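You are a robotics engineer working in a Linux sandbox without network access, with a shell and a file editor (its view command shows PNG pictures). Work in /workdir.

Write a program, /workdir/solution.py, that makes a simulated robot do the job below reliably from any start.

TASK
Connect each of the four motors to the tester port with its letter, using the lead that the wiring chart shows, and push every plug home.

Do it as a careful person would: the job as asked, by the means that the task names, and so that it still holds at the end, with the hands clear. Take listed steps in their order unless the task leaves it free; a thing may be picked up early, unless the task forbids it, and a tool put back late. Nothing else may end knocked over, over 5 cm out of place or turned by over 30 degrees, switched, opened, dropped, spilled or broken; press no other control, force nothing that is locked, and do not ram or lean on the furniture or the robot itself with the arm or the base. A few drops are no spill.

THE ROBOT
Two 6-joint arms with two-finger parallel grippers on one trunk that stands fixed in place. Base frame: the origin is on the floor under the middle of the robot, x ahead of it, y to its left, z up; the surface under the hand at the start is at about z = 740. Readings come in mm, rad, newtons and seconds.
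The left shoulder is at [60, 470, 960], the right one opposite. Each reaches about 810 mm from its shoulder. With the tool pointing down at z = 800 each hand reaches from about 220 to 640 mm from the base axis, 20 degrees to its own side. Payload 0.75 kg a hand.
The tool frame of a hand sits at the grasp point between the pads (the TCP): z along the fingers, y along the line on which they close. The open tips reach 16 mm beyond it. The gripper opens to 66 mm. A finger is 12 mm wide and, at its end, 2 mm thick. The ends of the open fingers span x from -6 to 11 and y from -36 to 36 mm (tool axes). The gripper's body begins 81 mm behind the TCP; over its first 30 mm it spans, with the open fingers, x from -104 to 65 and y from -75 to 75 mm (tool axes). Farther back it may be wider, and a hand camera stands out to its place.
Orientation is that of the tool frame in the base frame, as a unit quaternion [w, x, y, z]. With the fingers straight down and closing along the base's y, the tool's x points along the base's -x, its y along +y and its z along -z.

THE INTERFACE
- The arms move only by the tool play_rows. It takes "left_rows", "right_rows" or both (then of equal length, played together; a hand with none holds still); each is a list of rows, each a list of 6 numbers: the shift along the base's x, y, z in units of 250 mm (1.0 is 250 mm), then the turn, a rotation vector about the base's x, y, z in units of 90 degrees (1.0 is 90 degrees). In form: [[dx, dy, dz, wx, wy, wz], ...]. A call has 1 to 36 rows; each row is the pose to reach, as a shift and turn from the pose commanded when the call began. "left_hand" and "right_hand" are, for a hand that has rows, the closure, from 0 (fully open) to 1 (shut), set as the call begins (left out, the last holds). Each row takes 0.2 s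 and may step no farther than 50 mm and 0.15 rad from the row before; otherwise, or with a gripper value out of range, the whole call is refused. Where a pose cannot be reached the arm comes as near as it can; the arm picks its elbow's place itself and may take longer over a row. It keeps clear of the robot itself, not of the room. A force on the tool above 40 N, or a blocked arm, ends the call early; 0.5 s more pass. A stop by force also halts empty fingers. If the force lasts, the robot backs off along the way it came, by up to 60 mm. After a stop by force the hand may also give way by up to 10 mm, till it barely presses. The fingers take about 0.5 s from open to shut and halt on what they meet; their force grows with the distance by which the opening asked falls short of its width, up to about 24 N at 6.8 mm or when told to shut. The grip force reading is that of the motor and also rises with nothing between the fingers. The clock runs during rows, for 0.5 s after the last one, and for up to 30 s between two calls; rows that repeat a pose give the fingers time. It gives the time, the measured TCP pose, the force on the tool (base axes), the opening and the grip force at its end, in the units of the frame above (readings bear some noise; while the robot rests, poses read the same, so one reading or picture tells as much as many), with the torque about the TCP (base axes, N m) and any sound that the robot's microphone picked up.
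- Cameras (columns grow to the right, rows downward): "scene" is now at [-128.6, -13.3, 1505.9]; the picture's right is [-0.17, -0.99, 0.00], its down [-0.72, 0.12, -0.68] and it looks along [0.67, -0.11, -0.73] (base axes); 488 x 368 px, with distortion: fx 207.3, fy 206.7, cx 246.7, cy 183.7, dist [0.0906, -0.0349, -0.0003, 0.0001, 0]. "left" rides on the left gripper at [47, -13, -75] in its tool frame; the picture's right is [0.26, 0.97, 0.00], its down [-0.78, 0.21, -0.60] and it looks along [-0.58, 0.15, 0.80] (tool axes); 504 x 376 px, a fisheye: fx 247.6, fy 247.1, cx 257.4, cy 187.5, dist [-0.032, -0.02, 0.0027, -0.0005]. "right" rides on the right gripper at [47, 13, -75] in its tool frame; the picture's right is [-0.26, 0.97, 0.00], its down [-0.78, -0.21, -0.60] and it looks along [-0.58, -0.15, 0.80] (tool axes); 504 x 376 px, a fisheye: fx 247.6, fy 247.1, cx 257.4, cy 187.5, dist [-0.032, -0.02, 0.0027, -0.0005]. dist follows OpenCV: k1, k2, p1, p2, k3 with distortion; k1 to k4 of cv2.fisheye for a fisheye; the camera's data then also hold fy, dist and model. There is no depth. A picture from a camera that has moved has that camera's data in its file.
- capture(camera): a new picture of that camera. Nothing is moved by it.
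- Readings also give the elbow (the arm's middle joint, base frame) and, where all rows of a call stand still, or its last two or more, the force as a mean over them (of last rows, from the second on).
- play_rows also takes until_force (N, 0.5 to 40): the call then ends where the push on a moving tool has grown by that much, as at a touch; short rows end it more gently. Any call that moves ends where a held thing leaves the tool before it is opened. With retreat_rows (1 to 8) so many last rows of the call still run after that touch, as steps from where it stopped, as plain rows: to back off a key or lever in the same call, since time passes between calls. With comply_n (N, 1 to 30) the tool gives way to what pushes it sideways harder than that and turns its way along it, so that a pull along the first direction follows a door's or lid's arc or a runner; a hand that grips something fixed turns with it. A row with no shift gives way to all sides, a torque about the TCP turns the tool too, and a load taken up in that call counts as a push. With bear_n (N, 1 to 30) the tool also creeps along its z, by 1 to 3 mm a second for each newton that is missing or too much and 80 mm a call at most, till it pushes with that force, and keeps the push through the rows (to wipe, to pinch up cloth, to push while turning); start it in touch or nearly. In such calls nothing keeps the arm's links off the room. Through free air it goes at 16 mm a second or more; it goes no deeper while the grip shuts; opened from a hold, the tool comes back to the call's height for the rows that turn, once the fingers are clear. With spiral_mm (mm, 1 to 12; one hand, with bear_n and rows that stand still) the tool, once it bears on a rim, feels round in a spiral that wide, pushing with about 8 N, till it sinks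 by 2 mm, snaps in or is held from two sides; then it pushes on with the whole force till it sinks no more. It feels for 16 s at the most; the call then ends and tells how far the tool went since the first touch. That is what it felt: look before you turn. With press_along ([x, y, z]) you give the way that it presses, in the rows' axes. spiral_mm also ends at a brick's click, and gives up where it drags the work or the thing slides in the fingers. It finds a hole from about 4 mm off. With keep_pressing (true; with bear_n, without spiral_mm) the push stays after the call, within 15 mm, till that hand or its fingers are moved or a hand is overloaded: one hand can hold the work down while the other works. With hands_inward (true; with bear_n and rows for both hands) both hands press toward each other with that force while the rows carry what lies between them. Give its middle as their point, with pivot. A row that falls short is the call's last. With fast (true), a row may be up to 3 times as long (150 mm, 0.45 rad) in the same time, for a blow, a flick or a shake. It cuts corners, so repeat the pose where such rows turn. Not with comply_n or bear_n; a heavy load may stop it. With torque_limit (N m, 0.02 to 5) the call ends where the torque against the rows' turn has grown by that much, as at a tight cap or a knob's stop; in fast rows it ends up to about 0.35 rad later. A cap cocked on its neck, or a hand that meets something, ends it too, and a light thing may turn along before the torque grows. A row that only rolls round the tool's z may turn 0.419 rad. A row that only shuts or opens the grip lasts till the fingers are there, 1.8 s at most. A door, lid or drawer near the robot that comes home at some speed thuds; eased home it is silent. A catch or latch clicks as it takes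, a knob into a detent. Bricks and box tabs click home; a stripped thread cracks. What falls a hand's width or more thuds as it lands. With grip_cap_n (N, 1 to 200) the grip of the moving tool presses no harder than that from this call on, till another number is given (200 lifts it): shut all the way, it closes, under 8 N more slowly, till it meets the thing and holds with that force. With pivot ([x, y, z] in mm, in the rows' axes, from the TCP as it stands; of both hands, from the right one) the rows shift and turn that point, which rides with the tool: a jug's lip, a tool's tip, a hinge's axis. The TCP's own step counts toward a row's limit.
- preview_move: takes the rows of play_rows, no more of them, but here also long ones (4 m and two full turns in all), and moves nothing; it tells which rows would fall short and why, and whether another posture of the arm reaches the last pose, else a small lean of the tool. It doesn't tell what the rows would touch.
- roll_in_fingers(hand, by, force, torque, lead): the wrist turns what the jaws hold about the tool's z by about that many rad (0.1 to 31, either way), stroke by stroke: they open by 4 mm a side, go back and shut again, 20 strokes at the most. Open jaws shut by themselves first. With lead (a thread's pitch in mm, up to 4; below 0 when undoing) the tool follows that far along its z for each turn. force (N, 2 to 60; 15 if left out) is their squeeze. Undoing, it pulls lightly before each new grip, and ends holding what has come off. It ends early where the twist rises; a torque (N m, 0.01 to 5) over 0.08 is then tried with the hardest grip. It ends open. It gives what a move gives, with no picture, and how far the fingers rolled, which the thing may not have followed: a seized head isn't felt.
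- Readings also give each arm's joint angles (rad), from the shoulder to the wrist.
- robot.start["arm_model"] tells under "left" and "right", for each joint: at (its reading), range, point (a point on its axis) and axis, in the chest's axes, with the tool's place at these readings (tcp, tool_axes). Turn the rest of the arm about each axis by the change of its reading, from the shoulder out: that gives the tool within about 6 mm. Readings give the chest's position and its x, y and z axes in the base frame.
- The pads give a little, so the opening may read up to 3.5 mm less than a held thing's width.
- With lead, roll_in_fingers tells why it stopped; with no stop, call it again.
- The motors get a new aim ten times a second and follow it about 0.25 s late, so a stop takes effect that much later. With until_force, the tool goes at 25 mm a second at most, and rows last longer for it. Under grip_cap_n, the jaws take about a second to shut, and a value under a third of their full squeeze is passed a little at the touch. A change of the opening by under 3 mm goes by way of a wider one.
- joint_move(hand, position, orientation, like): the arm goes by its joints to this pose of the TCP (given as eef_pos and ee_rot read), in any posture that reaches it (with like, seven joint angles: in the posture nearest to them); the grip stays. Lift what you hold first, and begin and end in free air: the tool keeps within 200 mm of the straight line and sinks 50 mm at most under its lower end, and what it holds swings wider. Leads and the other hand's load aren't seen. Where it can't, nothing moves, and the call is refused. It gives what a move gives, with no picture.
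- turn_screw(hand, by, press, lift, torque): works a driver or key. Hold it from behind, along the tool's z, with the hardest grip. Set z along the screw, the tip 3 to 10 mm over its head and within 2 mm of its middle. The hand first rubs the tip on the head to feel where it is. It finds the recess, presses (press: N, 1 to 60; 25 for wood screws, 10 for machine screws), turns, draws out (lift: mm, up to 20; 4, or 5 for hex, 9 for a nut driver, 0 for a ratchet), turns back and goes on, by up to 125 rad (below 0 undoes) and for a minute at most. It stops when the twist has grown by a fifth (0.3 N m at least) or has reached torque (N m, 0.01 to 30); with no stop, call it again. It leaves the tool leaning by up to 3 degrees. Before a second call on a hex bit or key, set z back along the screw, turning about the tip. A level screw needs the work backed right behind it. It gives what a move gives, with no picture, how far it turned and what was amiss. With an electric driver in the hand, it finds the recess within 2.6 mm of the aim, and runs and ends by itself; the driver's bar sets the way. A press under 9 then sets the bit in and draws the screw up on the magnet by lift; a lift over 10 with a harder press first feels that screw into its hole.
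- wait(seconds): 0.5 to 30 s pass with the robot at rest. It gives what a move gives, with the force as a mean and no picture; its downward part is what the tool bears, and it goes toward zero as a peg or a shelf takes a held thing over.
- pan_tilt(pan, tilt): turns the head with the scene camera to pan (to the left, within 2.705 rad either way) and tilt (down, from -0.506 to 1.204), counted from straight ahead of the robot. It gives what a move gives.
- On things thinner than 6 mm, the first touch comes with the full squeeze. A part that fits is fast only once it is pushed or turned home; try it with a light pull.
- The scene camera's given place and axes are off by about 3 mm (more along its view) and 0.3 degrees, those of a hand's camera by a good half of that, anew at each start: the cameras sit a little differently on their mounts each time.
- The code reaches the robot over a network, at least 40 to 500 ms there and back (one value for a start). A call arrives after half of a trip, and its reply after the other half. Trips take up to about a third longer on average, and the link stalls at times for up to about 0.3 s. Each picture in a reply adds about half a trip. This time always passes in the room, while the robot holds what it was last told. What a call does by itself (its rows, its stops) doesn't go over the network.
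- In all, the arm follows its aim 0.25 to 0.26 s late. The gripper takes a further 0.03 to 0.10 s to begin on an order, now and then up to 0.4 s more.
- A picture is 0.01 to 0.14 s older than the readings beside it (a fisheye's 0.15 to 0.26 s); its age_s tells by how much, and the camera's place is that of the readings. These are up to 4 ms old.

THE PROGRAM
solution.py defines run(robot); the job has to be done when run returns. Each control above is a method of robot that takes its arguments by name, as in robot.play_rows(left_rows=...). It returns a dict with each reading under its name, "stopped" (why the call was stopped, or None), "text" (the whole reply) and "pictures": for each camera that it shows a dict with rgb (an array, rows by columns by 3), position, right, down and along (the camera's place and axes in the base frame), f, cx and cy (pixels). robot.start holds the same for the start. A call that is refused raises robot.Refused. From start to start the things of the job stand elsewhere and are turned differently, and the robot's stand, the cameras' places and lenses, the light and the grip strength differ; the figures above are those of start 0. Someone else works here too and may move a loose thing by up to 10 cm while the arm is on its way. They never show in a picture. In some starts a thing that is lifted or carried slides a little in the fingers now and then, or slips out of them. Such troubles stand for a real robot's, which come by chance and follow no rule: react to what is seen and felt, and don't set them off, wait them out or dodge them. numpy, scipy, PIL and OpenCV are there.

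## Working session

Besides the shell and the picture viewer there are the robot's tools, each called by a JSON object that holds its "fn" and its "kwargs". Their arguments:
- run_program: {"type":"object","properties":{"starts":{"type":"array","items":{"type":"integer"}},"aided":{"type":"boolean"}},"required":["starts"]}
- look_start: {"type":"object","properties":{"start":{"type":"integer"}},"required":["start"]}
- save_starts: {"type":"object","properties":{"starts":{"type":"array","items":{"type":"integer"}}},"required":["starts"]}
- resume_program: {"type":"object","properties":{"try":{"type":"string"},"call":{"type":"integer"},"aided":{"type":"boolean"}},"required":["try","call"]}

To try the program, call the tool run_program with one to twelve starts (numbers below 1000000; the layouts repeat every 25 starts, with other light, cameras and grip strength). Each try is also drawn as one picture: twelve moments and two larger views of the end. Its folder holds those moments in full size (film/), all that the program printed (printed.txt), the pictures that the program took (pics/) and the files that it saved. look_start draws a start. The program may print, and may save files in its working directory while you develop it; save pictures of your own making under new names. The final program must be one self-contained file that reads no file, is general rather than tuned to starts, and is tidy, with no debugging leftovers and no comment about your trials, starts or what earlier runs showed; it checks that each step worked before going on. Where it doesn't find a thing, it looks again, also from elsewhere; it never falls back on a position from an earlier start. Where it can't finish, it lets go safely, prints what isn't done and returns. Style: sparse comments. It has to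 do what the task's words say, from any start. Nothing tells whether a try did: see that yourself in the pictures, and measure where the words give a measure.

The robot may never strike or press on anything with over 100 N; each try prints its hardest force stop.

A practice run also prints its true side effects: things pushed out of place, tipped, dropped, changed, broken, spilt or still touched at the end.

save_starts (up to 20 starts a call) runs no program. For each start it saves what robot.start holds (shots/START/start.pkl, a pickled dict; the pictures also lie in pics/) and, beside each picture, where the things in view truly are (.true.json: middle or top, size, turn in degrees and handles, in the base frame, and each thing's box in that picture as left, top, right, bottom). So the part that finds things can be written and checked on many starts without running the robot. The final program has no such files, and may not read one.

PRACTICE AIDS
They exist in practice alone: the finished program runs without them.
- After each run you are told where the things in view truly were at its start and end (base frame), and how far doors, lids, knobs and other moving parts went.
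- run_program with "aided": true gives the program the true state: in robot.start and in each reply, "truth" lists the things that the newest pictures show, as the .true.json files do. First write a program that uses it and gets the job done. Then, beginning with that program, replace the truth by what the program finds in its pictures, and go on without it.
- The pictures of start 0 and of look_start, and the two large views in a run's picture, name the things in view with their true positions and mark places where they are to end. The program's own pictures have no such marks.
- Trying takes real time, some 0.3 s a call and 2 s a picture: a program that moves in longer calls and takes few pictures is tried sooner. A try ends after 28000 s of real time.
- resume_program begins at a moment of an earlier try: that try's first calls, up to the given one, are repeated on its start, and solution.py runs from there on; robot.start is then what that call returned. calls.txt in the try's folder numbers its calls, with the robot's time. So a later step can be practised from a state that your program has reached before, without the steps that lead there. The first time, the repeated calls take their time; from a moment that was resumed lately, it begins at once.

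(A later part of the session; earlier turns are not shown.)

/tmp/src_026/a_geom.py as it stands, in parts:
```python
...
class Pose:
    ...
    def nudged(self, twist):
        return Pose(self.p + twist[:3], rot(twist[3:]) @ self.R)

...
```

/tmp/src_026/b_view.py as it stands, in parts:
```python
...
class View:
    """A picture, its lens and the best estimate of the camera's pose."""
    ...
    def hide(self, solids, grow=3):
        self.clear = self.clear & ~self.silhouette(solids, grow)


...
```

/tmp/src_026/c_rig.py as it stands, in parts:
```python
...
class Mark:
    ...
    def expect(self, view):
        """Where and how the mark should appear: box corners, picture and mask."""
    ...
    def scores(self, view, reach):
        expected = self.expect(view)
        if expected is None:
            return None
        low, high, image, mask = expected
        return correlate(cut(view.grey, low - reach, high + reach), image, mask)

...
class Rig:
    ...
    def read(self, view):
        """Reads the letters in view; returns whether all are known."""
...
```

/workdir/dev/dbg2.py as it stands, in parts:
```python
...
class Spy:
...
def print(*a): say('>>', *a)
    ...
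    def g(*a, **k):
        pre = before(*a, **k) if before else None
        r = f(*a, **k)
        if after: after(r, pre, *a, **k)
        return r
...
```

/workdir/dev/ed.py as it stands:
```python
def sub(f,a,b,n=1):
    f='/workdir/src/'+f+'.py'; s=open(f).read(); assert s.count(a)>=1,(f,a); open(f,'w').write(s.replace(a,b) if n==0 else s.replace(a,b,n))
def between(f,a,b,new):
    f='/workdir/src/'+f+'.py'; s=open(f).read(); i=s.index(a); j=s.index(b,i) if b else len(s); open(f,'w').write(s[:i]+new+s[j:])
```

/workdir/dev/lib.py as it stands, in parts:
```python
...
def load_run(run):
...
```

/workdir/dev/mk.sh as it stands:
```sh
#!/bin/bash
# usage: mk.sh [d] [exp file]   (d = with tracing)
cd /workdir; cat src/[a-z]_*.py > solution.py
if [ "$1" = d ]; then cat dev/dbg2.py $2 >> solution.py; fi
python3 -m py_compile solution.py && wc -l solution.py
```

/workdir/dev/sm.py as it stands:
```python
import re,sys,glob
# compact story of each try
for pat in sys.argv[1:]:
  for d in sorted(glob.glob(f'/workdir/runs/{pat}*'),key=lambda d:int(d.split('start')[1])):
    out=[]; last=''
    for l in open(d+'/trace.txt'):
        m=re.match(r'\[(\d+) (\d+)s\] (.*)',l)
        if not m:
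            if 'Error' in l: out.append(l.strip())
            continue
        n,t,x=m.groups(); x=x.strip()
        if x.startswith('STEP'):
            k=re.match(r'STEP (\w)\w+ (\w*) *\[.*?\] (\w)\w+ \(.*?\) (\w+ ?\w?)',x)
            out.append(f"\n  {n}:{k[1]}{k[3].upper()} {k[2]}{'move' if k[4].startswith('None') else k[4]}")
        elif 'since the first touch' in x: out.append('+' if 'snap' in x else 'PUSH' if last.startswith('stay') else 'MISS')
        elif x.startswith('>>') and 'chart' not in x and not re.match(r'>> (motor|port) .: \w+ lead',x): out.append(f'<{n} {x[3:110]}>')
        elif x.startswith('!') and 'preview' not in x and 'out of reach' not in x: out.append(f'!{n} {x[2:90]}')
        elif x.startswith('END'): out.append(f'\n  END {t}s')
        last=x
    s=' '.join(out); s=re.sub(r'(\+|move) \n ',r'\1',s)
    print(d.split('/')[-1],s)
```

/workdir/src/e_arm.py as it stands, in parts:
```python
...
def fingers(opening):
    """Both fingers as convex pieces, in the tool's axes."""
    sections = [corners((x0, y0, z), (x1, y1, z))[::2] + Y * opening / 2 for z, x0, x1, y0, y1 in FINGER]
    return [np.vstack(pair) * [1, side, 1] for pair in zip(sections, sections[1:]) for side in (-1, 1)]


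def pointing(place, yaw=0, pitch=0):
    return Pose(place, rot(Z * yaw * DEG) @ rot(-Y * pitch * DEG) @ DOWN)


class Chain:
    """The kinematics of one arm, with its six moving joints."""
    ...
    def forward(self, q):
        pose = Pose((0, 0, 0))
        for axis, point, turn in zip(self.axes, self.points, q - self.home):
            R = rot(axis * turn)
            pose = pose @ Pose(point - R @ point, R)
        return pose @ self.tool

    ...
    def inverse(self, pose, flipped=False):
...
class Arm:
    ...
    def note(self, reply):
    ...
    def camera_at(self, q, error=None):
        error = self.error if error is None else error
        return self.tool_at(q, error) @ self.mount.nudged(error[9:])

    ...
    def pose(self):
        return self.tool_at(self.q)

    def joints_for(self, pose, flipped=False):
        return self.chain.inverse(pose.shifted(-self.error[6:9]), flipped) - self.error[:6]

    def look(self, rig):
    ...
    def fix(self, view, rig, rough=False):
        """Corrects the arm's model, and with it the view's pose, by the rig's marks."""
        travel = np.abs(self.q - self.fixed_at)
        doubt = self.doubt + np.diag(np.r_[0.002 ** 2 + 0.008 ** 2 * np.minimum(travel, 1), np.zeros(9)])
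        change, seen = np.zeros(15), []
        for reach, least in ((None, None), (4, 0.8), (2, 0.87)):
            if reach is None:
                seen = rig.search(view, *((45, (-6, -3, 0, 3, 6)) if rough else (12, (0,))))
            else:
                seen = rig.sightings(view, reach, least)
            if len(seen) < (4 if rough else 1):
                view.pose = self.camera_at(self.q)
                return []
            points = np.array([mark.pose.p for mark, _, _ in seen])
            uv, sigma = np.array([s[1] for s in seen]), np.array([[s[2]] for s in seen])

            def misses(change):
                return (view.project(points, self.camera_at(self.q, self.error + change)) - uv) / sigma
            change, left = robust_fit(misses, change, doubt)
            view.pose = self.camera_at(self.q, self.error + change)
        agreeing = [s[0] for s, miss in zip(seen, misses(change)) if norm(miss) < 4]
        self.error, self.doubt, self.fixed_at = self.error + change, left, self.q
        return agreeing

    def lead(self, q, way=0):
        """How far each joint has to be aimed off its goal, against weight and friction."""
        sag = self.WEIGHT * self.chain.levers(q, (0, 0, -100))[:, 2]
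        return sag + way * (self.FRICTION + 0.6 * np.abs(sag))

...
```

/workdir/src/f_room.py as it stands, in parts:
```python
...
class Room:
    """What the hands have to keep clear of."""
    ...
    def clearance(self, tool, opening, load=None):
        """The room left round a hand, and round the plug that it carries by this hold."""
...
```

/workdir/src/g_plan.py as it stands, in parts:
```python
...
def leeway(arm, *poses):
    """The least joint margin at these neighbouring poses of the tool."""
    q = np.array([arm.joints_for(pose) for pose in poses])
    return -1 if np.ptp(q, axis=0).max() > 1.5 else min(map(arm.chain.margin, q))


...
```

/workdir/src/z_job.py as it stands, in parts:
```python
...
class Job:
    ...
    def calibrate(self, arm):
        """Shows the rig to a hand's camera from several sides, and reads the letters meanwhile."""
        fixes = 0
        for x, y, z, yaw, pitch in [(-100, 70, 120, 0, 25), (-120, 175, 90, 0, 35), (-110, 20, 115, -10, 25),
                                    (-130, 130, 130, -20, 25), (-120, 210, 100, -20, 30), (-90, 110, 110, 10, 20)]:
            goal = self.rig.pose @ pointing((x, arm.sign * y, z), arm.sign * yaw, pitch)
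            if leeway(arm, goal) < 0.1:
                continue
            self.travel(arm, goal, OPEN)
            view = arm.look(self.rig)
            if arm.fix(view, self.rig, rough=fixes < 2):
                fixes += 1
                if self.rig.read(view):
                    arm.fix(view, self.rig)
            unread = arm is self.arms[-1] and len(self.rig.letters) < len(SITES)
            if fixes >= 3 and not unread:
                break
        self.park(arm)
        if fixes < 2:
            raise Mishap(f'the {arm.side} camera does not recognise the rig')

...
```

View /tmp/c.png

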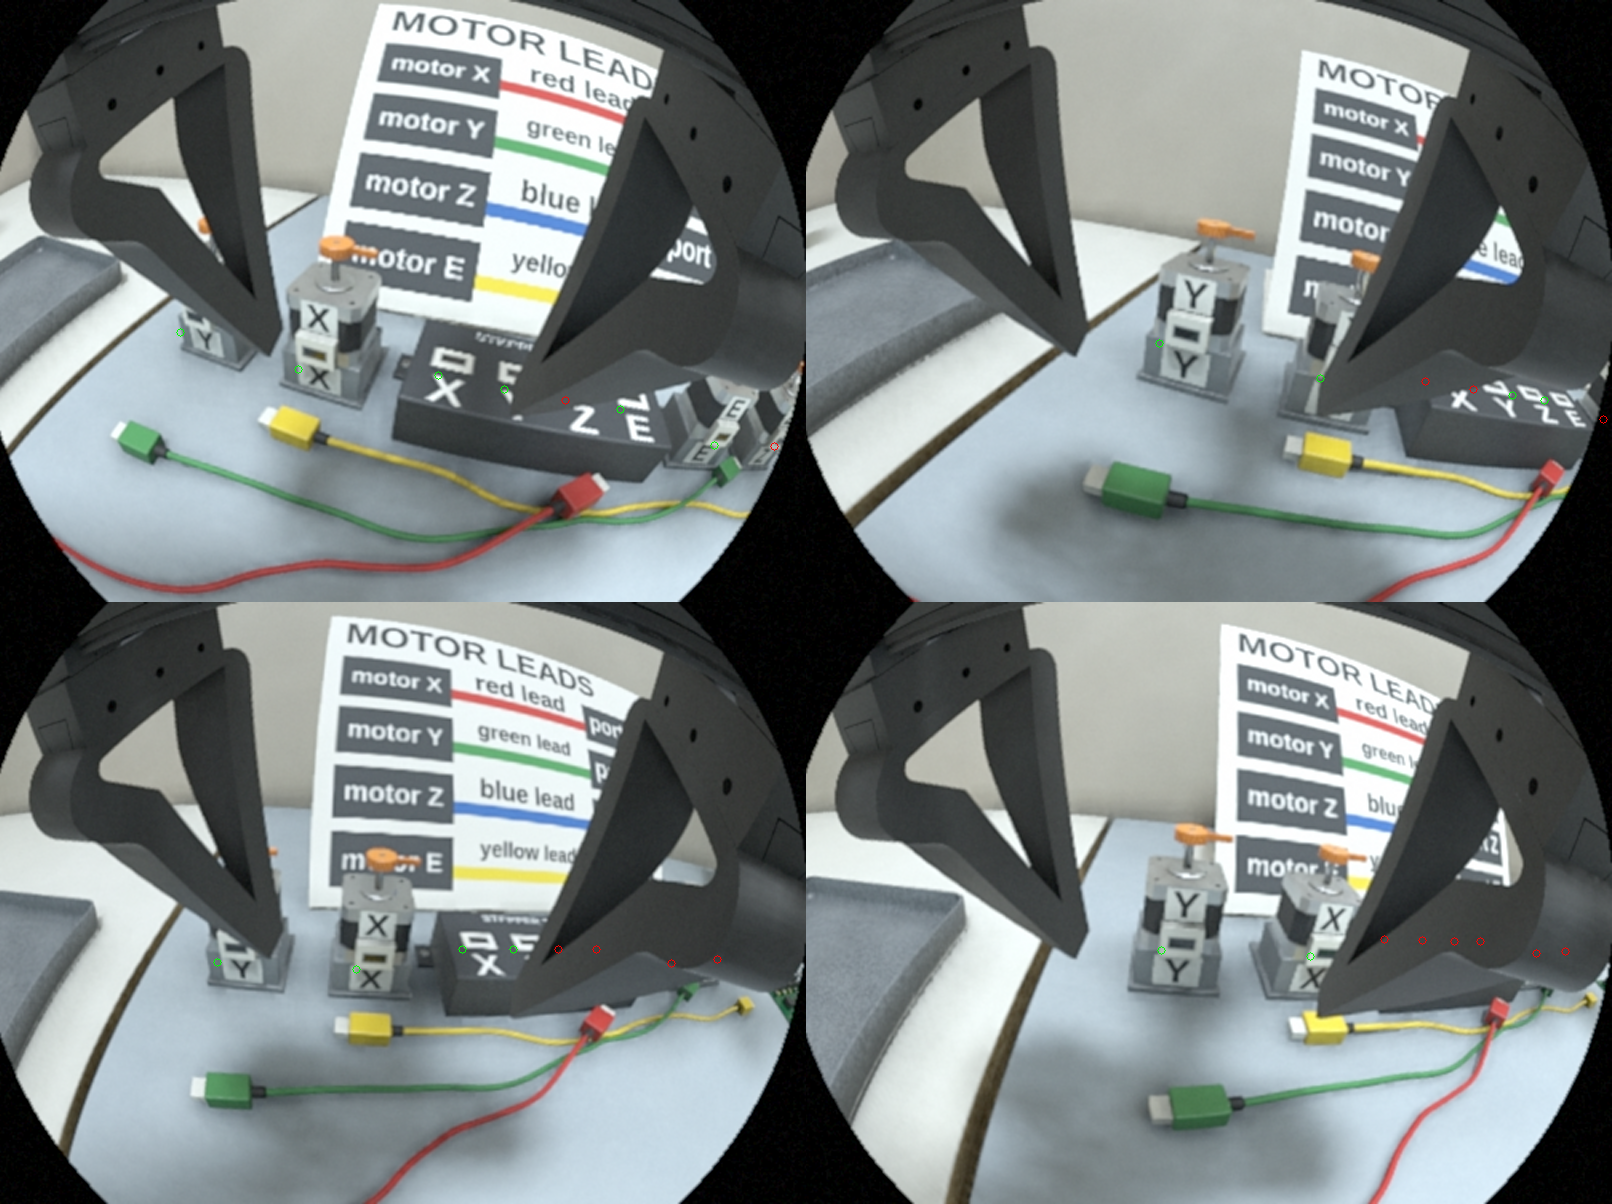

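```bash
cd /workdir; cat > dev/t39.py <<'E'
exec(open('/workdir/dev/lib.py').read())
d='/workdir/runs/032_start9/'
LOG=pickle.load(open(d+'log.pkl','rb'))
rig=Rig(Pose((536,-113,740)))
class Rb:
    start=LOG[0][2]
    def capture(s,camera): return s.r
rb=Rb(); arm=Arm(rb,'left')
os_=Rig.sightings
def sg(self,v,reach,least):
    print('   ',reach,[(m.kind[0],m.index,round(float(s.max()),2)) for m in self.marks if (s:=m.scores(v,reach)) is not None]); return os_(self,v,reach,least)
Rig.sightings=sg
for n in (8,10,12):
    arm.note(LOG[n-1][2]); rb.r=LOG[n][2]; v=arm.look(rig); print(n,len(arm.fix(v,rig,True)))
# candidate poses
v0=v
for x,y,z,yaw,pitch in [(-100,70,120,0,25),(-110,70,130,0,42),(-105,40,125,-8,42),(-110,150,110,0,48),(-115,120,125,-20,45),(-110,200,105,-20,50),(-95,110,120,10,40),(-125,20,140,-10,42),(-150,110,150,0,35),(-120,190,170,0,25),(-160,30,140,0,40)]:
    out=[]
    for dy in (-100,0,100):
        rig=Rig(Pose((541,-11+dy,740))); g=rig.pose@pointing((x,y,z),yaw,pitch); q=arm.joints_for(g)
        v=View(LOG[8][2]['pictures']['left']); v.pose=arm.camera_at(q); v.hide([g(p) for p in fingers(66)])
        out.append((round(leeway(arm,g),2),round(q[4],2)))
    print((x,y,z,yaw,pitch),np.array(out).ravel(),''.join(m.kind[0]+str(m.index)+' ' for m in rig.marks if m.expect(v) is not None), round(Room(rig).clearance(g,66)))
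E
python3 dev/t39.py
```

```text
    4 [('p', 0, 0.94), ('s', 1, 0.97), ('s', 2, 0.92)]
8 0
    4 [('s', 0, 0.98), ('p', 2, 0.95)]
10 0
12 0
(-100, 70, 120, 0, 25) [0.16 1.32 0.56 0.94 0.58 0.73] p0 s0 p1 s1 s2 p3  69
(-110, 70, 130, 0, 42) [0.31 1.09 0.62 0.83 0.5  0.65] p0 s0 p1 p2 p3  78
(-105, 40, 125, -8, 42) [0.23 1.03 0.58 0.75 0.42 0.57] p0 s0 p1 s1 p2 s2 p3  74
(-110, 150, 110, 0, 48) [0.53 0.85 0.54 0.69 0.42 0.57] p0 p1 s1 p2 p3  73
(-115, 120, 125, -20, 45) [0.43 0.58 0.26 0.41 0.13 0.28] p0 s0 p1 p2 s2 p3 s3  70
(-110, 200, 105, -20, 50) [0.31 0.46 0.25 0.4  0.11 0.41] p0 p1 s1 p2 s2 p3  61
(-95, 110, 120, 10, 40) [0.33 1.14 0.62 0.89 0.55 0.7 ] p0 s0 s1 p2  61
(-125, 20, 140, -10, 42) [0.21 1.09 0.59 0.79 0.45 0.6 ] s0 p1 s1 p2 s2 p3 s3  104
(-150, 110, 150, 0, 35) [0.54 1.05 0.68 0.83 0.5  0.65] p0 s0 p1 s1 p2 s2 p3  123
(-120, 190, 170, 0, 25) [0.72 1.   0.67 0.82 0.52 0.67] p0 s0 p1 s1 p2 p3  107
(-160, 30, 140, 0, 40) [0.21 1.26 0.6  0.96 0.62 0.77] p0 s0 p1 s1 p2 s2 p3 s3  112
```

```bash
cd /workdir; python3 - <<'E'
exec(open('/workdir/dev/ed.py').read())
sub('e_arm',"if len(seen) < (4 if rough else 1):","if len(seen) < (3 + (reach is None) if rough else 1):")
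between('z_job',"        for x, y, z, yaw, pitch in [(-100","            goal = self.rig.pose @ pointing((x, arm.sign * y, z), arm.sign * yaw",'''        for x, y, z, yaw, pitch in [(-120, 60, 135, 0, 42), (-115, 165, 105, 0, 45), (-100, 70, 120, 0, 25),
                                    (-125, 20, 140, -10, 40), (-130, 130, 130, -20, 25), (-120, 210, 100, -15, 35),
                                    (-150, 110, 150, 0, 35), (-90, 110, 110, 10, 20)]:
''')
E
dev/mk.sh d
```

```text
1717 solution.py
```

{"fn": "run_program", "kwargs": {"starts": [2,3,4,5,8,9]}}

```text
start 2: the program ran to its end; ended at 774 s after 396 calls; force stops 0; side effects: none; picture: runs/033_start2/film.png
truly, at the start (base frame, mm): blue motor lead middle [262.0, 82.0, 743.0]; blue motor plug middle [242.0, 273.0, 746.0], turned 6.0 degrees; blue motor plug middle [282.0, -109.0, 746.0], turned -174.0 degrees; red motor lead middle [319.0, 52.0, 743.0]; red motor plug middle [280.0, 240.0, 746.0], turned 12.0 degrees; red motor plug middle [358.0, -136.0, 746.0], turned -168.0 degrees; yellow motor lead middle [411.0, -79.0, 743.0]; yellow motor plug middle [383.0, 111.0, 746.0], turned 8.0 degrees; yellow motor plug middle [439.0, -269.0, 746.0], turned -172.0 degrees; green motor lead middle [450.0, -19.0, 743.0]; green motor plug middle [452.0, 172.0, 746.0], turned 0.0 degrees; green motor plug middle [449.0, -212.0, 746.0], turned 180.0 degrees
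truly, at the end (base frame, mm): blue motor lead middle [474.0, -73.0, 813.0]; blue motor plug middle [540.0, 21.0, 784.0], turned 90.0 degrees; blue motor plug middle [505.0, -170.0, 779.0], turned -90.0 degrees; red motor lead middle [458.0, 133.0, 780.0]; red motor plug middle [505.0, 168.0, 779.0], turned -91.0 degrees; red motor plug middle [540.0, 97.0, 784.0], turned 89.0 degrees; yellow motor lead middle [479.0, -61.0, 814.0]; yellow motor plug middle [540.0, -17.0, 784.0], turned 89.0 degrees; yellow motor plug middle [505.0, -88.0, 779.0], turned -89.0 degrees; green motor lead middle [484.0, 158.0, 777.0]; green motor plug middle [505.0, 250.0, 779.0], turned -90.0 degrees; green motor plug middle [540.0, 59.0, 784.0], turned 90.0 degrees; control board middle [455.0, -385.0, 750.0], turned -93.0 degrees; fan bridge middle [305.0, -420.0, 750.0], turned -87.0 degrees; towel tray middle [440.0, 505.0, 752.0], turned -90.0 degrees; wiring chart middle [747.0, -28.0, 873.0], turned -87.0 degrees

start 3: the program ran to its end; ended at 666 s after 336 calls; force stops 0; side effects: none; picture: runs/033_start3/film.png
truly, at the start (base frame, mm): blue motor lead middle [279.0, -135.0, 743.0]; blue motor plug middle [297.0, 56.0, 746.0], turned -2.0 degrees; blue motor plug middle [246.0, -324.0, 746.0], turned 169.0 degrees; red motor lead middle [462.0, -47.0, 743.0]; red motor plug middle [448.0, 145.0, 746.0], turned 4.0 degrees; red motor plug middle [464.0, -238.0, 746.0], turned 178.0 degrees; yellow motor lead middle [347.0, -7.0, 743.0]; yellow motor plug middle [303.0, 180.0, 746.0], turned 13.0 degrees; yellow motor plug middle [390.0, -194.0, 746.0], turned -167.0 degrees; green motor lead middle [460.0, 28.0, 744.0]; green motor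 plug middle [488.0, 217.0, 746.0], turned -4.0 degrees; green motor plug middle [429.0, -161.0, 746.0], turned 174.0 degrees; control board middle [455.0, -435.0, 750.0], turned -93.0 degrees; fan bridge middle [305.0, -470.0, 750.0], turned -87.0 degrees
truly, at the end (base frame, mm): blue motor lead middle [472.0, -123.0, 794.0]; blue motor plug middle [540.0, -29.0, 784.0], turned 90.0 degrees; blue motor plug middle [505.0, -220.0, 779.0], turned -90.0 degrees; red motor lead middle [463.0, 93.0, 776.0]; red motor plug middle [505.0, 118.0, 779.0], turned -90.0 degrees; red motor plug middle [540.0, 47.0, 784.0], turned 90.0 degrees; yellow motor lead middle [468.0, -98.0, 781.0]; yellow motor plug middle [540.0, -67.0, 784.0], turned 89.0 degrees; yellow motor plug middle [505.0, -138.0, 779.0], turned -90.0 degrees; green motor lead middle [484.0, 106.0, 782.0]; green motor plug middle [505.0, 200.0, 779.0], turned -90.0 degrees; green motor plug middle [540.0, 9.0, 784.0], turned 91.0 degrees; control board middle [455.0, -435.0, 750.0], turned -93.0 degrees; towel tray middle [440.0, 455.0, 752.0], turned -90.0 degrees; fan bridge middle [305.0, -470.0, 750.0], turned -87.0 degrees; wiring chart middle [744.0, -74.0, 873.0], turned -80.0 degrees

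start 4: the program ran to its end; ended at 490 s after 279 calls; force stops 0; side effects: none; picture: runs/033_start4/film.png
truly, at the start (base frame, mm): blue motor lead middle [302.0, -139.0, 743.0]; blue motor plug middle [364.0, 43.0, 746.0], turned -19.0 degrees; blue motor plug middle [239.0, -320.0, 746.0], turned 161.0 degrees; red motor lead middle [349.0, 32.0, 743.0]; red motor plug middle [349.0, 224.0, 746.0], turned 0.0 degrees; red motor plug middle [349.0, -160.0, 746.0], turned 180.0 degrees; yellow motor lead middle [383.0, -108.0, 744.0]; yellow motor plug middle [418.0, 80.0, 746.0], turned -14.0 degrees; yellow motor plug middle [360.0, -299.0, 746.0], turned 174.0 degrees; green motor lead middle [397.0, -38.0, 743.0]; green motor plug middle [368.0, 151.0, 746.0], turned 4.0 degrees; green motor plug middle [425.0, -228.0, 746.0], turned -174.0 degrees; towel tray middle [440.0, 455.0, 752.0], turned -90.0 degrees; fan bridge middle [305.0, -470.0, 750.0], turned -87.0 degrees; control board middle [455.0, -435.0, 750.0], turned -93.0 degrees
truly, at the end (base frame, mm): blue motor lead middle [473.0, -123.0, 796.0]; blue motor plug middle [540.0, -28.0, 784.0], turned 88.0 degrees; blue motor plug middle [505.0, -220.0, 779.0], turned -90.0 degrees; red motor lead middle [463.0, 77.0, 776.0]; red motor plug middle [505.0, 118.0, 779.0], turned -90.0 degrees; red motor plug middle [540.0, 47.0, 784.0], turned 90.0 degrees; yellow motor lead middle [464.0, -100.0, 780.0]; yellow motor plug middle [540.0, -67.0, 784.0], turned 91.0 degrees; yellow motor plug middle [505.0, -138.0, 779.0], turned -90.0 degrees; green motor lead middle [485.0, 106.0, 777.0]; green motor plug middle [505.0, 200.0, 779.0], turned -90.0 degrees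; green motor plug middle [540.0, 9.0, 784.0], turned 90.0 degrees; control board middle [455.0, -435.0, 750.0], turned -93.0 degrees; towel tray middle [440.0, 455.0, 752.0], turned -90.0 degrees; fan bridge middle [305.0, -470.0, 750.0], turned -87.0 degrees; wiring chart middle [741.0, -86.0, 873.0], turned -80.0 degrees

start 5: the program ran to its end; ended at 604 s after 278 calls; force stops 0; side effects: none; picture: runs/033_start5/film.png
truly, at the start (base frame, mm): blue motor lead middle [261.0, -2.0, 743.0]; blue motor plug middle [259.0, 190.0, 746.0], turned 0.0 degrees; blue motor plug middle [262.0, -194.0, 746.0], turned -180.0 degrees; red motor lead middle [339.0, 15.0, 743.0]; red motor plug middle [326.0, 207.0, 746.0], turned 5.0 degrees; red motor plug middle [348.0, -176.0, 746.0], turned -178.0 degrees; yellow motor lead middle [371.0, -73.0, 743.0]; yellow motor plug middle [388.0, 118.0, 746.0], turned -5.0 degrees; yellow motor plug middle [354.0, -264.0, 746.0], turned 174.0 degrees; green motor lead middle [449.0, -84.0, 743.0]; green motor plug middle [479.0, 105.0, 746.0], turned -9.0 degrees; green motor plug middle [418.0, -274.0, 746.0], turned 171.0 degrees; wiring chart middle [713.0, -140.0, 873.0], turned -96.0 degrees
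truly, at the end (base frame, mm): blue motor lead middle [474.0, -123.0, 796.0]; blue motor plug middle [540.0, -29.0, 784.0], turned 89.0 degrees; blue motor plug middle [505.0, -220.0, 779.0], turned -90.0 degrees; red motor lead middle [457.0, 83.0, 780.0]; red motor plug middle [505.0, 118.0, 779.0], turned -90.0 degrees; red motor plug middle [540.0, 47.0, 784.0], turned 90.0 degrees; yellow motor lead middle [464.0, -100.0, 781.0]; yellow motor plug middle [540.0, -67.0, 784.0], turned 90.0 degrees; yellow motor plug middle [505.0, -138.0, 779.0], turned -90.0 degrees; green motor lead middle [484.0, 108.0, 776.0]; green motor plug middle [505.0, 200.0, 779.0], turned -90.0 degrees; green motor plug middle [539.0, 9.0, 785.0], turned 90.0 degrees; control board middle [455.0, -435.0, 750.0], turned -93.0 degrees; towel tray middle [440.0, 455.0, 752.0], turned -90.0 degrees; fan bridge middle [305.0, -470.0, 750.0], turned -87.0 degrees; wiring chart middle [713.0, -140.0, 873.0], turned -96.0 degrees

start 8: the program ran to its end; ended at 578 s after 313 calls; force stops 0; side effects: none; picture: runs/033_start8/film.png
truly, at the start (base frame, mm): blue motor lead middle [281.0, -62.0, 743.0]; blue motor plug middle [244.0, 126.0, 746.0], turned 11.0 degrees; blue motor plug middle [318.0, -250.0, 746.0], turned -169.0 degrees; red motor lead middle [325.0, 81.0, 743.0]; red motor plug middle [296.0, 271.0, 746.0], turned 9.0 degrees; red motor plug middle [354.0, -108.0, 746.0], turned -171.0 degrees; yellow motor lead middle [456.0, -18.0, 743.0]; yellow motor plug middle [409.0, 168.0, 746.0], turned 15.0 degrees; yellow motor plug middle [506.0, -203.0, 746.0], turned -162.0 degrees; green motor lead middle [470.0, 58.0, 743.0]; green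 motor plug middle [452.0, 249.0, 746.0], turned 6.0 degrees; green motor plug middle [492.0, -133.0, 746.0], turned -171.0 degrees; fan bridge middle [305.0, -420.0, 750.0], turned -87.0 degrees; control board middle [455.0, -385.0, 750.0], turned -93.0 degrees; towel tray middle [440.0, 505.0, 752.0], turned -90.0 degrees; wiring chart middle [701.0, -59.0, 873.0], turned -87.0 degrees
truly, at the end (base frame, mm): blue motor lead middle [475.0, -74.0, 805.0]; blue motor plug middle [540.0, 21.0, 784.0], turned 92.0 degrees; blue motor plug middle [505.0, -170.0, 779.0], turned -90.0 degrees; red motor lead middle [458.0, 133.0, 781.0]; red motor plug middle [505.0, 168.0, 779.0], turned -91.0 degrees; red motor plug middle [540.0, 97.0, 784.0], turned 88.0 degrees; yellow motor lead middle [478.0, -53.0, 804.0]; yellow motor plug middle [540.0, -17.0, 784.0], turned 90.0 degrees; yellow motor plug middle [505.0, -88.0, 779.0], turned -90.0 degrees; green motor lead middle [480.0, 151.0, 776.0]; green motor plug middle [505.0, 250.0, 779.0], turned -90.0 degrees; green motor plug middle [540.0, 59.0, 784.0], turned 90.0 degrees; control board middle [455.0, -385.0, 750.0], turned -93.0 degrees; fan bridge middle [305.0, -420.0, 750.0], turned -87.0 degrees; towel tray middle [440.0, 505.0, 752.0], turned -90.0 degrees; wiring chart middle [701.0, -59.0, 873.0], turned -87.0 degrees

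start 9: the program ran to its end; ended at 838 s after 460 calls; force stops 0; side effects: none; picture: runs/033_start9/film.png
truly, at the start (base frame, mm): blue motor lead middle [295.0, -180.0, 743.0]; blue motor plug middle [275.0, 11.0, 746.0], turned 6.0 degrees; blue motor plug middle [314.0, -371.0, 746.0], turned -174.0 degrees; red motor lead middle [389.0, 26.0, 744.0]; red motor plug middle [321.0, 205.0, 746.0], turned 14.0 degrees; red motor plug middle [484.0, -139.0, 750.0], turned -145.0 degrees; yellow motor lead middle [481.0, -169.0, 743.0]; yellow motor plug middle [487.0, 23.0, 746.0], turned -2.0 degrees; yellow motor plug middle [474.0, -361.0, 746.0], turned 179.0 degrees; green motor lead middle [462.0, -94.0, 743.0]; green motor plug middle [435.0, 96.0, 746.0], turned 7.0 degrees; green motor plug middle [513.0, -277.0, 746.0], turned -156.0 degrees; towel tray middle [440.0, 355.0, 752.0], turned -90.0 degrees; control board middle [455.0, -535.0, 750.0], turned -93.0 degrees; fan bridge middle [305.0, -570.0, 750.0], turned -87.0 degrees
truly, at the end (base frame, mm): blue motor lead middle [474.0, -223.0, 796.0]; blue motor plug middle [540.0, -129.0, 784.0], turned 89.0 degrees; blue motor plug middle [505.0, -320.0, 779.0], turned -90.0 degrees; red motor lead middle [458.0, -15.0, 791.0]; red motor plug middle [505.0, 18.0, 779.0], turned -91.0 degrees; red motor plug middle [540.0, -53.0, 784.0], turned 89.0 degrees; yellow motor lead middle [473.0, -187.0, 775.0]; yellow motor plug middle [541.0, -167.0, 784.0], turned 90.0 degrees; yellow motor plug middle [505.0, -238.0, 779.0], turned -90.0 degrees; green motor lead middle [484.0, 7.0, 779.0]; green motor plug middle [505.0, 100.0, 779.0], turned -90.0 degrees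; green motor plug middle [540.0, -91.0, 784.0], turned 89.0 degrees; towel tray middle [440.0, 355.0, 752.0], turned -90.0 degrees; control board middle [455.0, -535.0, 750.0], turned -93.0 degrees; fan bridge middle [305.0, -570.0, 750.0], turned -87.0 degrees; wiring chart middle [733.0, -133.0, 873.0], turned -84.0 degrees
```

```bash
cd /workdir; python3 dev/sm.py 033
```

```text
033_start2 
  26:gL motor Y + 52:gL port Y + 83:yR motor E MISS MISS + 137:yL port E <145 yellow lead: it found no way there; nothing moved> 
  156:yL port E <164 yellow lead: it found no way there; nothing moved> 
  174:yL move 192:yL port E + 223:rL motor X + 254:rL port X MISS + 301:bR motor Z MISS MISS + 360:bL port Z + END 774s
033_start3 
  28:gL move 44:gL motor Y + 72:gL port Y + 98:rL motor X + 130:rL port X <135 red lead: the fingers closed to 10.9 mm> 
  141:rL port X <146 red lead: the fingers closed to 10.9 mm> 
  152:rL port X <159 red lead: the fingers closed to 10.9 mm> 
  165:rR move 181:rL port X + 212:yR motor E + 240:yR port E + 273:bR motor Z + 298:bR port Z + END 666s
033_start4 
  26:gL motor Y + 52:gL port Y + 84:yR motor E + 116:yR port E + 148:rL motor X + 176:rL port X + 211:bR motor Z + 238:bR port Z + END 490s
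033_start5 
  28:gL motor Y + 60:gL port Y + 94:yR motor E + 126:yR port E + 150:rL motor X + 186:rL port X + 211:bR motor Z + 239:bR port Z + END 603s
033_start8 
  26:gL motor Y + 52:gL CABLEmove 70:gL port Y + 102:yL move 118:yL move 132:yR motor E + 160:yL port E + 192:rL motor X + 219:rL port X + 249:bR motor Z + 278:bL port Z + END 578s
033_start9 
  26:yR move 42:yR motor E + 70:yR CABLEmove 84:yR port E <91 yellow lead: the fingers closed to 10.0 mm> 
  97:yR port E <108 yellow lead: the fingers closed to 10.8 mm> 
  114:yR port E <121 yellow lead: the fingers closed to 11.1 mm> 
  127:yR move 145:yR port E + 168:gL motor Y + 199:gR port Y <209 green lead: it found no way there; nothing moved> 
  220:gR port Y + 257:bR motor Z + 282:bR port Z + 306:rL motor X + 337:rR port X <345 red lead: it found no way there; nothing moved> 
  355:rR port X <367 red lead: it found no way there; nothing moved> 
  377:rR port X <385 red lead: it found no way there; nothing moved> 
  397:rR move 413:rR port X + END 838s
```

```bash
cd /workdir; cat > dev/t40.py <<'E'
exec(open('/workdir/dev/lib.py').read())
import re
for run in ('033_start2','033_start9','033_start8'):
    LOG,views,S,rig=load_run(run)
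    for n,(name,kw,r) in enumerate(LOG):
        if name=='joint_move':
            side=kw['hand']; p=next(l[2] for l in LOG[n-1::-1] if side+'_joint angles' in l[2])
            a,b=np.array(p[side+'_joint angles']),np.array(r[side+'_joint angles'])
            if np.abs(a-b).max()>0.1: print(run,n,side,a[[0,1,3,4,5,6]],b[[0,1,3,4,5,6]],np.array(kw['like'])[[4,5,6]],np.array(p[side+'_eef_pos']).round(),round(r['time_s']-p['time_s'],1))
    for l in open(f'/workdir/runs/{run}/trace.txt'):
        if 'no way' in l:
            n=int(l[1:].split()[0]); p=LOG[n][2]; side='left' if p['left_opening']<20 else 'right'
            print('REFUSED',n,LOG[n][0],np.array(p[side+'_joint angles'])[[0,1,3,4,5,6]],p[side+'_eef_pos'])
E
python3 dev/t40.py; grep -i -E 'refus|no way' runs/033_start2/calls.txt | head -3
```

```text
033_start2 203 left [0.73 0.45 1.84 0.83 0.18 2.02] [ 0.86  0.52  1.8   1.2  -0.2   1.95] [ 1.25 -0.2   1.91] [444.  88. 858.] 1.4
033_start2 219 left [ 0.93  0.27  2.02  1.29 -0.26  1.05] [0.69 0.04 2.1  0.84 0.31 0.39] [0.82 0.31 0.4 ] [408.  86. 916.] 1.5
033_start2 371 left [0.81 0.46 1.84 1.11 0.21 2.26] [ 0.91  0.52  1.79  1.47 -0.23  2.07] [ 1.48 -0.23  2.06] [410.  52. 859.] 1.3
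033_start2 385 left [ 0.9   0.29  2.03  1.27 -0.3   1.18] [0.66 0.1  2.06 0.84 0.23 0.54] [0.83 0.23 0.53] [425. 104. 910.] 1.4
REFUSED 145 play_rows [0.78 0.49 1.77 0.51 0.23 1.91] [437.0, 67.5, 854.1]
REFUSED 164 play_rows [0.77 0.5  1.76 0.69 0.2  1.86] [444.0, 61.5, 858.2]
033_start9 229 right [0.68 0.48 1.81 0.81 0.21 1.93] [ 0.79  0.5   1.82  1.24 -0.17  1.87] [ 1.27 -0.17  1.85] [ 465. -104.  850.] 1.3
033_start9 252 right [ 0.87  0.22  2.13  1.29 -0.29  1.32] [ 0.64 -0.02  2.23  0.8   0.23  0.66] [0.81 0.23 0.64] [ 413. -135.  904.] 1.4
033_start9 422 right [0.71 0.38 1.97 0.77 0.16 2.12] [ 0.84  0.47  1.9   1.2  -0.22  2.  ] [ 1.2  -0.23  2.  ] [ 427. -123.  850.] 1.3
033_start9 445 right [ 0.86  0.25  2.08  1.16 -0.24  1.15] [0.62 0.06 2.12 0.72 0.26 0.5 ] [0.74 0.27 0.48] [ 422. -119.  909.] 1.4
REFUSED 209 play_rows [0.68 0.49 1.8  0.67 0.25 2.03] [460.5, -104.7, 844.8]
REFUSED 345 play_rows [0.73 0.31 2.06 0.84 0.35 2.32] [364.0, -127.8, 844.4]
REFUSED 367 play_rows [0.72 0.3  2.08 0.9  0.36 2.37] [361.7, -131.7, 846.2]
REFUSED 385 play_rows [0.72 0.32 2.06 1.09 0.31 2.2 ] [374.1, -121.1, 849.8]
033_start8 169 left [0.76 0.45 1.88 1.03 0.19 2.18] [ 0.91  0.56  1.74  1.44 -0.24  2.  ] [ 1.45 -0.24  1.98] [422.  80. 850.] 1.3
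033_start8 187 left [ 0.92  0.3   1.99  1.21 -0.2   1.16] [0.76 0.14 2.08 0.92 0.18 0.71] [0.91 0.19 0.71] [406.  72. 908.] 1.3
```

```bash
cd /workdir; cat > dev/t41.py <<'E'
exec(open('/workdir/dev/lib.py').read())
LOG,views,S,rig=load_run('027_start7')
ch=Chain(LOG[0][2],'right'); a=Arm.__new__(Arm); a.side,a.chain,a.heard_pop='right',ch,False
a.note(LOG[249][2]); c0=ch.forward(a.q+a.lead(a.q))
print(LOG[250][2]['text'][-420:]); print(LOG[250][2]['time_s']-LOG[249][2]['time_s'])
for i,row in enumerate(LOG[250][1]['right_rows'],1):
    p=c0.nudged(np.array(row)*np.repeat([250,np.pi/2],3))
    if i>13: print(i,p.p.round(),ch.inverse(p),ch.inverse(p,True)[3:])
E
python3 dev/t41.py
```

```text
1, 0.0, 1.873, 1.082, 0.03, 1.869]
right_elbow: [192.9, -335.2, 1200.0]
right hand out of reach, approached as far as the arm can: row 18 (row 18: the arm can't take that pose from this posture; short by 3.0 mm and 0.017 rad)
right joints allow a turn about the tool's z of: [2.269, -5.585]
chest position: [0.0, 0.0, 959.9]
chest axes: [[1.0, 0.0, 0.0], [0.0, 1.0, 0.0], [0.0, 0.0, 1.0]]
head pan, tilt: [-0.002, 0.848]
4.5
14 [ 418. -110.  851.] [0.71 0.41 1.85 0.55 0.4  2.1 ] [-2.6  -0.4  -1.04]
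15 [ 425. -104.  855.] [0.72 0.41 1.87 0.68 0.3  2.05] [-2.47 -0.3  -1.09]
16 [429. -94. 844.] [0.74 0.45 1.88 0.82 0.2  1.99] [-2.32 -0.2  -1.16]
17 [435. -87. 845.] [0.76 0.46 1.88 1.02 0.1  1.86] [-2.12 -0.1  -1.28]
18 [446. -72. 853.] [0.8  0.48 1.85 2.38 0.02 0.58] [-0.77 -0.02 -2.56]
19 [451. -65. 853.] [ 0.83  0.51  1.84 -2.25  0.1  -0.99] [ 0.89 -0.1   2.15]
20 [458. -54. 854.] [ 0.87  0.54  1.8  -2.04  0.2  -1.12] [ 1.1  -0.2   2.02]
21 [463. -47. 853.] [ 0.91  0.58  1.75 -1.9   0.3  -1.19] [ 1.25 -0.3   1.95]
22 [471. -36. 853.] [ 0.94  0.63  1.68 -1.76  0.4  -1.24] [ 1.38 -0.4   1.9 ]
23 [475. -29. 851.] [ 0.97  0.68  1.61 -1.64  0.5  -1.29] [ 1.5  -0.49  1.85]
24 [483. -19. 851.] [ 1.    0.74  1.5  -1.52  0.59 -1.33] [ 1.62 -0.59  1.81]
25 [487. -12. 847.] [ 1.02  0.8   1.39 -1.4   0.69 -1.38] [ 1.74 -0.69  1.77]
26 [494.  -5. 847.] [ 1.03  0.85  1.29 -1.32  0.76 -1.4 ] [ 1.82 -0.76  1.74]
```

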